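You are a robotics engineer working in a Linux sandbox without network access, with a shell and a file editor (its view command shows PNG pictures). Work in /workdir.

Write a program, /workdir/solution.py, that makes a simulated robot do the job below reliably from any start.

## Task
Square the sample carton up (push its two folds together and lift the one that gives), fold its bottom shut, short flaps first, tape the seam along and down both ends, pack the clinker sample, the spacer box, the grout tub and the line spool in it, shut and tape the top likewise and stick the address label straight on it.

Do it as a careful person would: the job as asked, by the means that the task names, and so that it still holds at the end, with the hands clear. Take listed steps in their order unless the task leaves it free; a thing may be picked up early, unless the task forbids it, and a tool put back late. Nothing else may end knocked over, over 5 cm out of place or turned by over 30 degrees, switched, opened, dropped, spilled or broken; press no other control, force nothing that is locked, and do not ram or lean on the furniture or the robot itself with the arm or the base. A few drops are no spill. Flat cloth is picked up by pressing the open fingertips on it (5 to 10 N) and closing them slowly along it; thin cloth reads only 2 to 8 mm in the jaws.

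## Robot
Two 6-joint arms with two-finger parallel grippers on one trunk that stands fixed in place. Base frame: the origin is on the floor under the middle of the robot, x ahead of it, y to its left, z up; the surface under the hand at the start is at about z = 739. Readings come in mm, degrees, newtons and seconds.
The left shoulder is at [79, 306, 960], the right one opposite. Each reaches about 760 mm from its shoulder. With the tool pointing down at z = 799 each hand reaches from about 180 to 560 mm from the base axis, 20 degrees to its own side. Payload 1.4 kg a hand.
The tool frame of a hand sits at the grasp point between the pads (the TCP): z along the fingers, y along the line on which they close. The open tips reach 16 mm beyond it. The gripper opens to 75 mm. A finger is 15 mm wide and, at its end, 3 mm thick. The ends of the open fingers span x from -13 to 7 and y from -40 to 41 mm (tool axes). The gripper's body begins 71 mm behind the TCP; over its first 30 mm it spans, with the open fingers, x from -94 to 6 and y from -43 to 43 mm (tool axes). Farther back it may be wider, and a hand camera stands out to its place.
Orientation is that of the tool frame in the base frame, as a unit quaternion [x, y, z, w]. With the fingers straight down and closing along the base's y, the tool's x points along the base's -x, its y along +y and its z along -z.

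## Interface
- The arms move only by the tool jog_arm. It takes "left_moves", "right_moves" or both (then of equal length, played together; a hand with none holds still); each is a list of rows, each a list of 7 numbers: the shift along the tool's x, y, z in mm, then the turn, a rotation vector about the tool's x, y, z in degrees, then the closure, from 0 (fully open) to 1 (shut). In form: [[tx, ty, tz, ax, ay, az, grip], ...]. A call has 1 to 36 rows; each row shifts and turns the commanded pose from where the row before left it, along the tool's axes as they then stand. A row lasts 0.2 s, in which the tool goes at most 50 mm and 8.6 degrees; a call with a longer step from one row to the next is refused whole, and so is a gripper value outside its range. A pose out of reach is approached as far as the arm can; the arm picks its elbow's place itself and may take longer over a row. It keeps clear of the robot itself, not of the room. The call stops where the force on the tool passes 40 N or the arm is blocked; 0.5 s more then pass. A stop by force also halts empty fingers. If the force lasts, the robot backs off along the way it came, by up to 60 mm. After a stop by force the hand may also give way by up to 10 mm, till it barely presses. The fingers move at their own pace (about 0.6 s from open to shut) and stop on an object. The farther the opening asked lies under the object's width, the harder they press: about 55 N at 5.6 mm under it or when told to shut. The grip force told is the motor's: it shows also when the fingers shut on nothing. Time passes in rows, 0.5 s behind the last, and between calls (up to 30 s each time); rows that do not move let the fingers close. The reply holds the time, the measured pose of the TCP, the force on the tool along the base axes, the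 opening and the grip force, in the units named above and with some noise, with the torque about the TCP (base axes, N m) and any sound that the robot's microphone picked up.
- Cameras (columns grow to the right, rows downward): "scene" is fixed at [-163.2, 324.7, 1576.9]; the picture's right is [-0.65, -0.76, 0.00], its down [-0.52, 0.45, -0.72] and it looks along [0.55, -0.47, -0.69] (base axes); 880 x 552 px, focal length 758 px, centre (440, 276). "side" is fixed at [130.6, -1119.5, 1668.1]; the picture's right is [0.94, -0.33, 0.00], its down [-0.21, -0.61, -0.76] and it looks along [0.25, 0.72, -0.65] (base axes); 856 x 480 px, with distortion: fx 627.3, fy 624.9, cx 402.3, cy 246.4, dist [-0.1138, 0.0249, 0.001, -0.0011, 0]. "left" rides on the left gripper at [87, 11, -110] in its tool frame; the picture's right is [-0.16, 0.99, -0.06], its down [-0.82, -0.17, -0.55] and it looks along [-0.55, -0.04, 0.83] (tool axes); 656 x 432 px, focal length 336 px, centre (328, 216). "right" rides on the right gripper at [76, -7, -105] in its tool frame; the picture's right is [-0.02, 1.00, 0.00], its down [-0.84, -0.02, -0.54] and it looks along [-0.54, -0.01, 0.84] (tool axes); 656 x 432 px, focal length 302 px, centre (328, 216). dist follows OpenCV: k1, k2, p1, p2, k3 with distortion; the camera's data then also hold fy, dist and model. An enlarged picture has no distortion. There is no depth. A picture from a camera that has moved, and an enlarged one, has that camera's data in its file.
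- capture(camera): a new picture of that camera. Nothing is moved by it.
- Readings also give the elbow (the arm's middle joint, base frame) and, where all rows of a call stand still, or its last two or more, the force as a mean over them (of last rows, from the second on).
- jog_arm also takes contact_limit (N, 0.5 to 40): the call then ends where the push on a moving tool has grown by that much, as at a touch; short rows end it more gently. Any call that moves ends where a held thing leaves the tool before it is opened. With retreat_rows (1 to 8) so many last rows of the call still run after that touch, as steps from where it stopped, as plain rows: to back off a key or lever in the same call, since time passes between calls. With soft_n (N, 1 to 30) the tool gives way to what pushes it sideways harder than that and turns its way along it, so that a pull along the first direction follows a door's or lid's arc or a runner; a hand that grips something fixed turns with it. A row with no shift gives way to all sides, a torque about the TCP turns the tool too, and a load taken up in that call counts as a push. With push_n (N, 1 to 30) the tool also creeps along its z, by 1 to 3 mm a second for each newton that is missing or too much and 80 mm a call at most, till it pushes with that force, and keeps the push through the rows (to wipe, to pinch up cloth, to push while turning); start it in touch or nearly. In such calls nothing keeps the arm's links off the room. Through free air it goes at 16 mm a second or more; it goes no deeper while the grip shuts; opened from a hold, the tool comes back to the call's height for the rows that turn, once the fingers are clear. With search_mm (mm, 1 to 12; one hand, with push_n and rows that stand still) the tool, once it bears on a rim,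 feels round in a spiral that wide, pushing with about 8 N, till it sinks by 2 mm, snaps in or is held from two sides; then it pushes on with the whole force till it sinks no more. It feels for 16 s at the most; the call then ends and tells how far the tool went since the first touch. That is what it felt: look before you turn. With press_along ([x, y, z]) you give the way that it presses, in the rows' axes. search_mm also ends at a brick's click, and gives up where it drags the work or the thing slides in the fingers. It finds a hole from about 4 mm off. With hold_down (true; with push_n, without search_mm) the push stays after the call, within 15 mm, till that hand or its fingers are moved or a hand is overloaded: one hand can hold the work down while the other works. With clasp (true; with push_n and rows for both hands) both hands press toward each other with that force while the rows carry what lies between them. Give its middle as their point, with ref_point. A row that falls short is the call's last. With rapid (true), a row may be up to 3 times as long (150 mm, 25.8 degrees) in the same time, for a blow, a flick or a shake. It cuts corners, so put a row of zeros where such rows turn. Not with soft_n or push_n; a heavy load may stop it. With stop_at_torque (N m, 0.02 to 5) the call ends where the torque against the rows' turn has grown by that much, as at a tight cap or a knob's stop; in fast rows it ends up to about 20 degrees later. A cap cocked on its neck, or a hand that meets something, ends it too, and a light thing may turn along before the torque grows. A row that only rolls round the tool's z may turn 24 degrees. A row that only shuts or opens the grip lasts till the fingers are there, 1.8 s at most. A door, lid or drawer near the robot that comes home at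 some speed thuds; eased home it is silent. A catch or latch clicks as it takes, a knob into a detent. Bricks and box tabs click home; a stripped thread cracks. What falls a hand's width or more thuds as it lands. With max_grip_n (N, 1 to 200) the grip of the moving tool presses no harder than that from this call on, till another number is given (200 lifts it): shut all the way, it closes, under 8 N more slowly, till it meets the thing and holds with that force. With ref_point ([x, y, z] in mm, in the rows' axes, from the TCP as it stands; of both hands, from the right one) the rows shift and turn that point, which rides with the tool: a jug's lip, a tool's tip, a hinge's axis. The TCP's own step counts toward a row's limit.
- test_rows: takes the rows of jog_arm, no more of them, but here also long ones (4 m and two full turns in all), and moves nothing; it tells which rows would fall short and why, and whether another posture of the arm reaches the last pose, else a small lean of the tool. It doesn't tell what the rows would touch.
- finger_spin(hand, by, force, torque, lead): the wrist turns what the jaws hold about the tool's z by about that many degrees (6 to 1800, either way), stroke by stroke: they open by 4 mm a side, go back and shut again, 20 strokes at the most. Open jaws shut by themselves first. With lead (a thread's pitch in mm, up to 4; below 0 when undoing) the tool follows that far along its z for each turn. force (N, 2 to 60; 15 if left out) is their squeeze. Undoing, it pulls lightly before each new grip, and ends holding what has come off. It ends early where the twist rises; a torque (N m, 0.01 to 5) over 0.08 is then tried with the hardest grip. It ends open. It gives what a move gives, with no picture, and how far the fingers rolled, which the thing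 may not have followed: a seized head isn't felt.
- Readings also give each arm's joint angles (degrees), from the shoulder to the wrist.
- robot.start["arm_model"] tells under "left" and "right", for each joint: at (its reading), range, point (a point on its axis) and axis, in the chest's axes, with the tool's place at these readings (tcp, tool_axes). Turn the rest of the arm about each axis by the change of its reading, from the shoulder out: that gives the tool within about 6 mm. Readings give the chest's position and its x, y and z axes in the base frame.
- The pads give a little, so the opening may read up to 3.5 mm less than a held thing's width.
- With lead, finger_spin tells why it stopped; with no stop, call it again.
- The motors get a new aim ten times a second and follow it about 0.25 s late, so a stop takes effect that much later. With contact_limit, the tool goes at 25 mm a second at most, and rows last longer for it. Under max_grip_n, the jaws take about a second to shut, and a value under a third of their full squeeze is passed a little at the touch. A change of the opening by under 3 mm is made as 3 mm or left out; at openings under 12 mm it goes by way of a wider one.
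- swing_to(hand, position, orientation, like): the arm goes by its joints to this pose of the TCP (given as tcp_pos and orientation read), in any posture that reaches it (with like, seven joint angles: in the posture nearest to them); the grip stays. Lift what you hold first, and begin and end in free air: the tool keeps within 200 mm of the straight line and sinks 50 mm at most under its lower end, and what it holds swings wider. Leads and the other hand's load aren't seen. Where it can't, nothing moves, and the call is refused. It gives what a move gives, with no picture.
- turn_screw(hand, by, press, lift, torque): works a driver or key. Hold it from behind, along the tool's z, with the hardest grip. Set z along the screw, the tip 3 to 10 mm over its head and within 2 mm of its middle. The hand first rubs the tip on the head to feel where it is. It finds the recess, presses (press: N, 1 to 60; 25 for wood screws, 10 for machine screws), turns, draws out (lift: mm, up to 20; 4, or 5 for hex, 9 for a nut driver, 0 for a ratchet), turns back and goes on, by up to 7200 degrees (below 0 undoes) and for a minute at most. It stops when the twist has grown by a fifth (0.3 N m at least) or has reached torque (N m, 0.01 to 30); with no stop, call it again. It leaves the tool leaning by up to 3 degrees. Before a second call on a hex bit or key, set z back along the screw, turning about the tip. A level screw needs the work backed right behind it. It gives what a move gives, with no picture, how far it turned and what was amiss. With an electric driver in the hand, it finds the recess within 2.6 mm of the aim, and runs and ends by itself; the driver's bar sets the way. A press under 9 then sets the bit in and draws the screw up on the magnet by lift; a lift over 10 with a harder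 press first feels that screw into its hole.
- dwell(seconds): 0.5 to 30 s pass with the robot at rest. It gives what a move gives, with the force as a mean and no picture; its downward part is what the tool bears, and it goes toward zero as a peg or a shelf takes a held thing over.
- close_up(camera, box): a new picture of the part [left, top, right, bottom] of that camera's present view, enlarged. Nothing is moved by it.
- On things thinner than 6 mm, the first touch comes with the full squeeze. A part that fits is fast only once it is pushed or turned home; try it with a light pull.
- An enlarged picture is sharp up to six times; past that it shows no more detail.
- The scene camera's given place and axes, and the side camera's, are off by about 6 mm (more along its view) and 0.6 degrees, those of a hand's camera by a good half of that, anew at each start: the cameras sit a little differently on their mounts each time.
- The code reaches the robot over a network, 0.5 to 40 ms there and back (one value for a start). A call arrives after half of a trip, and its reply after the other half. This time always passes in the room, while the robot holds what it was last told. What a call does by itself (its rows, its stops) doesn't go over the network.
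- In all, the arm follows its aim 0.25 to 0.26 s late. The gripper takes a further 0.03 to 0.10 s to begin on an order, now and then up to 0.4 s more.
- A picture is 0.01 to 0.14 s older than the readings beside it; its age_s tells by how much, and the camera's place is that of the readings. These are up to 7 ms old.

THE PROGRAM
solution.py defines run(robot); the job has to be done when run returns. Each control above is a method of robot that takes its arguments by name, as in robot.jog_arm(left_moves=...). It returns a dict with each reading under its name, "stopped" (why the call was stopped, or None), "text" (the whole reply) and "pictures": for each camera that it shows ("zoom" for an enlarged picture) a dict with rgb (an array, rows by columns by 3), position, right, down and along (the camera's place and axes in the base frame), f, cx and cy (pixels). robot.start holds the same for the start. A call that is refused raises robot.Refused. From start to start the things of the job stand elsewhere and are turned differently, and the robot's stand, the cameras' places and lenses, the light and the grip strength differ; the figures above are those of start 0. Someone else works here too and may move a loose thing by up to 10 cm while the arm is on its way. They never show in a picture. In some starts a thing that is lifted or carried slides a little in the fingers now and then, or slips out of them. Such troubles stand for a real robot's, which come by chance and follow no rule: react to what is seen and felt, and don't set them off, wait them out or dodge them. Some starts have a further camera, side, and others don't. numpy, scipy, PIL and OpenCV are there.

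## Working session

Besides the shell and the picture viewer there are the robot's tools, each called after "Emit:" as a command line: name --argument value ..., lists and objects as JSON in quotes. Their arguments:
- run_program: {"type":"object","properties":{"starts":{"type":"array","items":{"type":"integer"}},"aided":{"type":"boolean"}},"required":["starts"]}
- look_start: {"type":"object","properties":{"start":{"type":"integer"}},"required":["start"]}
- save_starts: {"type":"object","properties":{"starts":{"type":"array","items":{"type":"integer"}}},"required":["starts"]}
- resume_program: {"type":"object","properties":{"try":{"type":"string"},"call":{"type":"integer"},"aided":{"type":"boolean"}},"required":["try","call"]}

Start 0 reads:
clock: 0.0
left_tcp_pos: [302.3, 387.8, 949.0]
left_orientation: [0.0, 1.0, 0.006, -0.005]
left_wrist_force: [-0.4, -0.1, -0.6]
left_wrist_torque: [0.02, 0.04, -0.02]
left_gripper_width: 75.1
left_grasp_force: 0.0
left_joint angles: [-16.6, 6.8, 0.0, 104.5, 69.1, 90.8, -16.6]
left_elbow: [109.0, 315.0, 1222.0]
right_tcp_pos: [291.6, -265.2, 954.4]
right_orientation: [0.001, 1.0, 0.003, 0.0]
right_wrist_force: [0.1, -0.2, -0.2]
right_wrist_torque: [-0.01, -0.03, 0.03]
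right_gripper_width: 75.1
right_grasp_force: 0.1
right_joint angles: [7.0, 1.6, 0.0, 108.8, 69.6, 89.7, 7.1]
right_elbow: [86.9, -296.9, 1224.2]
chest position: [-0.0, 0.2, 960.1]
chest axes: [[1.0, 0.0, 0.0], [0.0, 1.0, 0.0], [0.0, 0.0, 1.0]]
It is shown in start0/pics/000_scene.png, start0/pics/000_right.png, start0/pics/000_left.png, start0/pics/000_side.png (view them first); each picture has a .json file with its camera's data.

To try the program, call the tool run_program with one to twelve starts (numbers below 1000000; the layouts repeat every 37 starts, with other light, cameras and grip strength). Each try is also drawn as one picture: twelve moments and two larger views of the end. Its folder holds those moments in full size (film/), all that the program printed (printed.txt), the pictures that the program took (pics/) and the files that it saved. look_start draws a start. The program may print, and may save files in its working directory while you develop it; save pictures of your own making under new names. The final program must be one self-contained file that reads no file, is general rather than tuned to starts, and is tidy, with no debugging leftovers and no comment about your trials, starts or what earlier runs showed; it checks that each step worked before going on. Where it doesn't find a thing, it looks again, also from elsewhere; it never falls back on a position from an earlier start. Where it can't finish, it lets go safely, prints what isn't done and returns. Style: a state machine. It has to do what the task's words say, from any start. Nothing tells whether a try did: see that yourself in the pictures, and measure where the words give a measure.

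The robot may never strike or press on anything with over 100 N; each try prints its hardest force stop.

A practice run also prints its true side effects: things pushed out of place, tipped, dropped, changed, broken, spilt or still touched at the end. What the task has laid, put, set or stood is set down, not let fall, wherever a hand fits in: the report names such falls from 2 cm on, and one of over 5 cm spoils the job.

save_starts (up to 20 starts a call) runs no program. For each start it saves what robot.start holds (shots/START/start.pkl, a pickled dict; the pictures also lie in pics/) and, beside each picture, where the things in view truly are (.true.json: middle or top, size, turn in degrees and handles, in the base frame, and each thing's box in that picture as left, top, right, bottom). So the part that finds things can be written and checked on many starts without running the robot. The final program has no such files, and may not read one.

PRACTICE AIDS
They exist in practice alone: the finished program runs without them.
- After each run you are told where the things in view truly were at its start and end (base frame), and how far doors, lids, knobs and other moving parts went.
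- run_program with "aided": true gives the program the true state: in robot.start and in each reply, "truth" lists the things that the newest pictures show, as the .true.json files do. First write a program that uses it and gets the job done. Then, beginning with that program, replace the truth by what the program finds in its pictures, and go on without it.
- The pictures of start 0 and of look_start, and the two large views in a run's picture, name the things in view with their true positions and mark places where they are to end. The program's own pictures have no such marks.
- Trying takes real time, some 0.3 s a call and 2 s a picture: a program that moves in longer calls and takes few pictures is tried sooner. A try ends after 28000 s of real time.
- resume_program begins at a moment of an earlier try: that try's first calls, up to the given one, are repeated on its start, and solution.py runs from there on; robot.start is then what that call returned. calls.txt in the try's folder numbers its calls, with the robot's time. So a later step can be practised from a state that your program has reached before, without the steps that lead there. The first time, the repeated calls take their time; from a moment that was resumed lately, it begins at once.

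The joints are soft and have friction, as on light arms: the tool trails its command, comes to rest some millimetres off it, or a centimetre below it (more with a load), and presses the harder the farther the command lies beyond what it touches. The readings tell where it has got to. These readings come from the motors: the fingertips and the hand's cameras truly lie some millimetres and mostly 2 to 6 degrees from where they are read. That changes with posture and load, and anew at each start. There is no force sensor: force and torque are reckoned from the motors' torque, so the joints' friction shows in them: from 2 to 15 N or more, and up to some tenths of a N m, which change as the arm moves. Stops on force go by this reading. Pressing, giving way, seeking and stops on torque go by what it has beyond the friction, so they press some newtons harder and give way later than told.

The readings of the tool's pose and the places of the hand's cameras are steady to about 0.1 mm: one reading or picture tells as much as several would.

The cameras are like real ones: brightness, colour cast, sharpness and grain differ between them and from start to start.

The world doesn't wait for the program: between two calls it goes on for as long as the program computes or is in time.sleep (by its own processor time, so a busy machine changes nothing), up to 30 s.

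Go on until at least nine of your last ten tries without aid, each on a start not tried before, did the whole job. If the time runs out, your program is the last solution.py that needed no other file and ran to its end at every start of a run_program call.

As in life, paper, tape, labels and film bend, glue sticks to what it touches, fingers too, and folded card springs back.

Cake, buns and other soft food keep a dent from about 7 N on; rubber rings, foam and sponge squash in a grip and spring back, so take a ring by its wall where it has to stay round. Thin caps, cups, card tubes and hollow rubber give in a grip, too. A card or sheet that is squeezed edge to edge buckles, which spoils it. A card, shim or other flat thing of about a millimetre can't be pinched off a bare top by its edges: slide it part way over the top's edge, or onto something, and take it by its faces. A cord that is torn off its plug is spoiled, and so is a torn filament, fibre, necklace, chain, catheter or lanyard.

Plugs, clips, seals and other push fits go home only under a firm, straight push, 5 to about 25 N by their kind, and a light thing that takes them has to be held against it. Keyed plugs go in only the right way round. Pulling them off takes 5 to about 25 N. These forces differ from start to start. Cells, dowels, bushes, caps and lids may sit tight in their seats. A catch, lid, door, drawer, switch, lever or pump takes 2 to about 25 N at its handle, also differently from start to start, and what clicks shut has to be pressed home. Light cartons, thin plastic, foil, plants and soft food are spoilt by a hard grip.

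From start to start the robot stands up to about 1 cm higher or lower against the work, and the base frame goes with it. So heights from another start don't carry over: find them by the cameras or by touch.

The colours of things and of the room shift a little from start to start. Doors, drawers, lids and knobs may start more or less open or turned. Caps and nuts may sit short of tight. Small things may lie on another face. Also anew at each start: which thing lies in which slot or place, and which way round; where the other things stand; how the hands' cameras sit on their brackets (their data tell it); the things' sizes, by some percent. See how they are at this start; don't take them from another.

```bash
cd /workdir; ls -laR . | head -50; nproc; free -g; python3 -V
```

```text
.:
total 16
drwxr-xr-x  4 agent agent 4096 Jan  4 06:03 .
drwxr-xr-x 22 root  root  4096 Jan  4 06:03 ..
drwxr-xr-x  2 agent agent 4096 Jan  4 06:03 pics
drwxr-xr-x  3 agent agent 4096 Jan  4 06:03 start0

./pics:
total 8
drwxr-xr-x 2 agent agent 4096 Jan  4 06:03 .
drwxr-xr-x 4 agent agent 4096 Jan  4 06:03 ..

./start0:
total 12
drwxr-xr-x 3 agent agent 4096 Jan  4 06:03 .
drwxr-xr-x 4 agent agent 4096 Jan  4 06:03 ..
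drwxr-xr-x 2 agent agent 4096 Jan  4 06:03 pics

./start0/pics:
total 2136
drwxr-xr-x 2 agent agent   4096 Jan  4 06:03 .
drwxr-xr-x 3 agent agent   4096 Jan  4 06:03 ..
-rw-r--r-- 1 agent agent    197 Jan  1  1970 000_left.json
-rw-r--r-- 1 agent agent 440872 Jan  1  1970 000_left.png
-rw-r--r-- 1 agent agent    197 Jan  1  1970 000_right.json
-rw-r--r-- 1 agent agent 387286 Jan  1  1970 000_right.png
-rw-r--r-- 1 agent agent    197 Jan  1  1970 000_scene.json
-rw-r--r-- 1 agent agent 739921 Jan  1  1970 000_scene.png
-rw-r--r-- 1 agent agent    273 Jan  1  1970 000_side.json
-rw-r--r-- 1 agent agent 587548 Jan  1  1970 000_side.png
2
               total        used        free      shared  buff/cache   available
Mem:               3           0           3           0           0           3
Swap:              0           0           0
Python 3.13.15
```

View /workdir/start0/pics/000_scene.png

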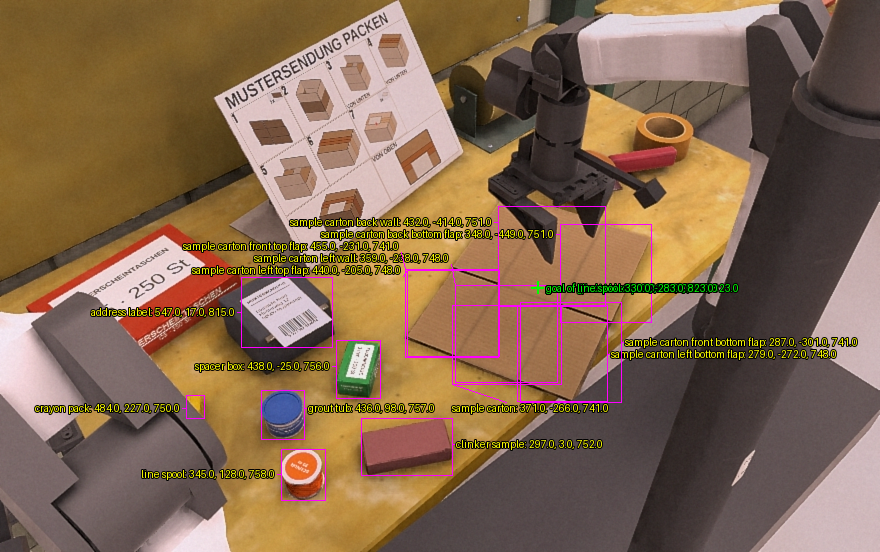

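View /workdir/start0/pics/000_side.png

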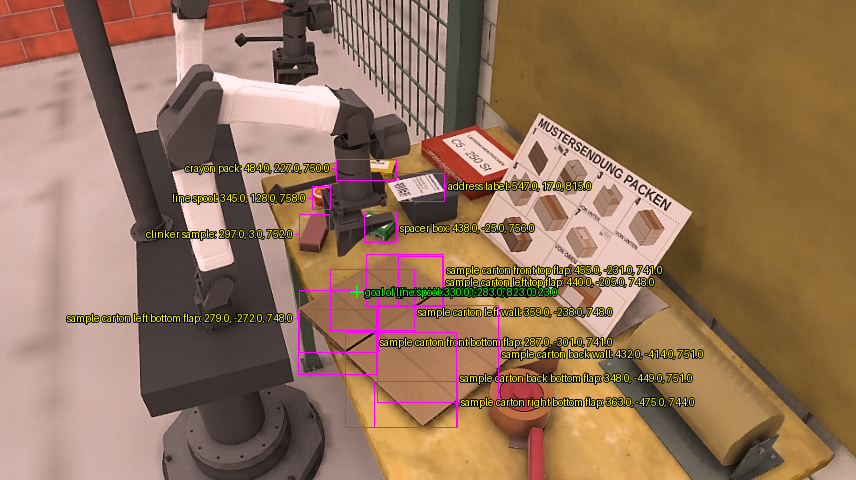

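View /workdir/start0/pics/000_left.png

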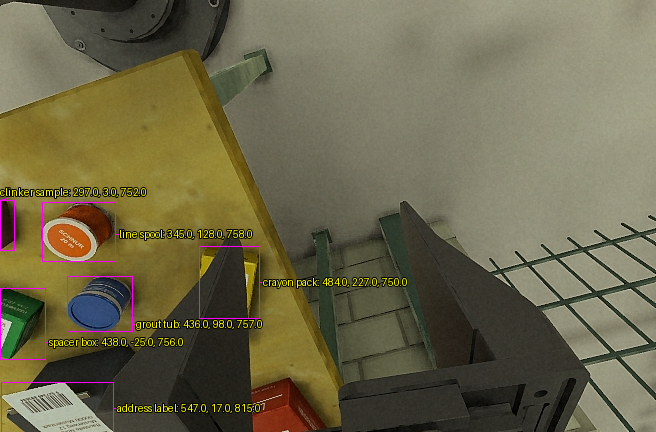

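View /workdir/start0/pics/000_right.png

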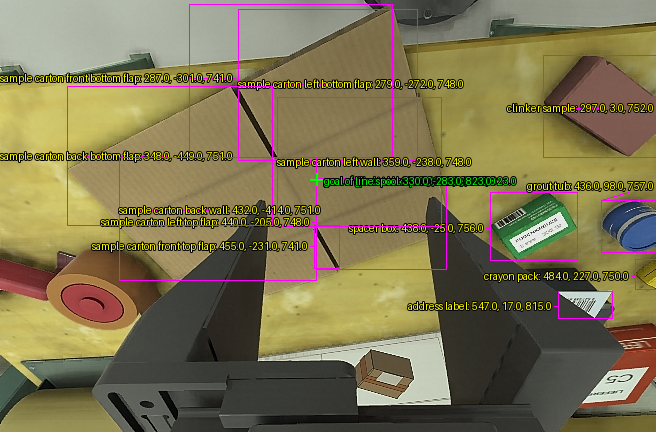

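Emit:
save_starts --starts '[0,1,2,3,4,5,6,7,8,9,10,11,12,13,14,15,16,17,18,19]'

```text
shots/0: start.pkl, pics/000_scene.true.json, pics/000_right.true.json, pics/000_left.true.json, pics/000_side.true.json
shots/1: start.pkl, pics/000_scene.true.json, pics/000_right.true.json, pics/000_left.true.json, pics/000_side.true.json
shots/2: start.pkl, pics/000_scene.true.json, pics/000_right.true.json, pics/000_left.true.json, pics/000_side.true.json
shots/3: start.pkl, pics/000_scene.true.json, pics/000_right.true.json, pics/000_left.true.json, pics/000_side.true.json
shots/4: start.pkl, pics/000_scene.true.json, pics/000_right.true.json, pics/000_left.true.json, pics/000_side.true.json
shots/5: start.pkl, pics/000_scene.true.json, pics/000_right.true.json, pics/000_left.true.json, pics/000_side.true.json
shots/6: start.pkl, pics/000_scene.true.json, pics/000_right.true.json, pics/000_left.true.json, pics/000_side.true.json
shots/7: start.pkl, pics/000_scene.true.json, pics/000_right.true.json, pics/000_left.true.json, pics/000_side.true.json
shots/8: start.pkl, pics/000_scene.true.json, pics/000_right.true.json, pics/000_left.true.json, pics/000_side.true.json
shots/9: start.pkl, pics/000_scene.true.json, pics/000_right.true.json, pics/000_left.true.json, pics/000_side.true.json
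shots/10: start.pkl, pics/000_scene.true.json, pics/000_right.true.json, pics/000_left.true.json, pics/000_side.true.json
shots/11: start.pkl, pics/000_scene.true.json, pics/000_right.true.json, pics/000_left.true.json, pics/000_side.true.json
shots/12: start.pkl, pics/000_scene.true.json, pics/000_right.true.json, pics/000_left.true.json, pics/000_side.true.json
shots/13: start.pkl, pics/000_scene.true.json, pics/000_right.true.json, pics/000_left.true.json, pics/000_side.true.json
shots/14: start.pkl, pics/000_scene.true.json, pics/000_right.true.json, pics/000_left.true.json, pics/000_side.true.json
shots/15: start.pkl, pics/000_scene.true.json, pics/000_right.true.json, pics/000_left.true.json, pics/000_side.true.json
shots/16: start.pkl, pics/000_scene.true.json, pics/000_right.true.json, pics/000_left.true.json, pics/000_side.true.json
shots/17: start.pkl, pics/000_scene.true.json, pics/000_right.true.json, pics/000_left.true.json, pics/000_side.true.json
shots/18: start.pkl, pics/000_scene.true.json, pics/000_right.true.json, pics/000_left.true.json, pics/000_side.true.json
shots/19: start.pkl, pics/000_scene.true.json, pics/000_right.true.json, pics/000_left.true.json, pics/000_side.true.json
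```

```bash
cd /workdir; cat start0/pics/*.json; pip list 2>/dev/null
```

```text
{"position": [216.4, 396.8, 1059.7], "right": [0.1611, 0.9844, 0.0716], "down": [0.8257, -0.1742, 0.5366], "along": [0.5407, -0.0273, -0.8408], "f": 336.5, "cx": 328.0, "cy": 216.0, "age_s": 0.026}{"position": [214.4, -272.9, 1060.0], "right": [0.0215, 0.9997, 0.0081], "down": [0.8408, -0.0225, 0.5409], "along": [0.541, -0.0049, -0.8411], "f": 302.0, "cx": 328.0, "cy": 216.0, "age_s": 0.038}{"position": [-163.2, 324.7, 1576.9], "right": [-0.6526, -0.7577, 0.0], "down": [-0.5219, 0.4494, -0.725], "along": [0.5494, -0.4731, -0.6887], "f": 758.3, "cx": 440.0, "cy": 276.0, "age_s": 0.045}{"position": [130.6, -1119.5, 1668.1], "right": [0.9442, -0.3292, 0.0], "down": [-0.214, -0.6137, -0.76], "along": [0.2502, 0.7176, -0.6499], "f": 627.3, "cx": 402.3, "cy": 246.4, "fy": 624.9, "dist": [-0.1138, 0.0249, 0.001, -0.0011, 0], "model": "radial", "age_s": 0.066}
```

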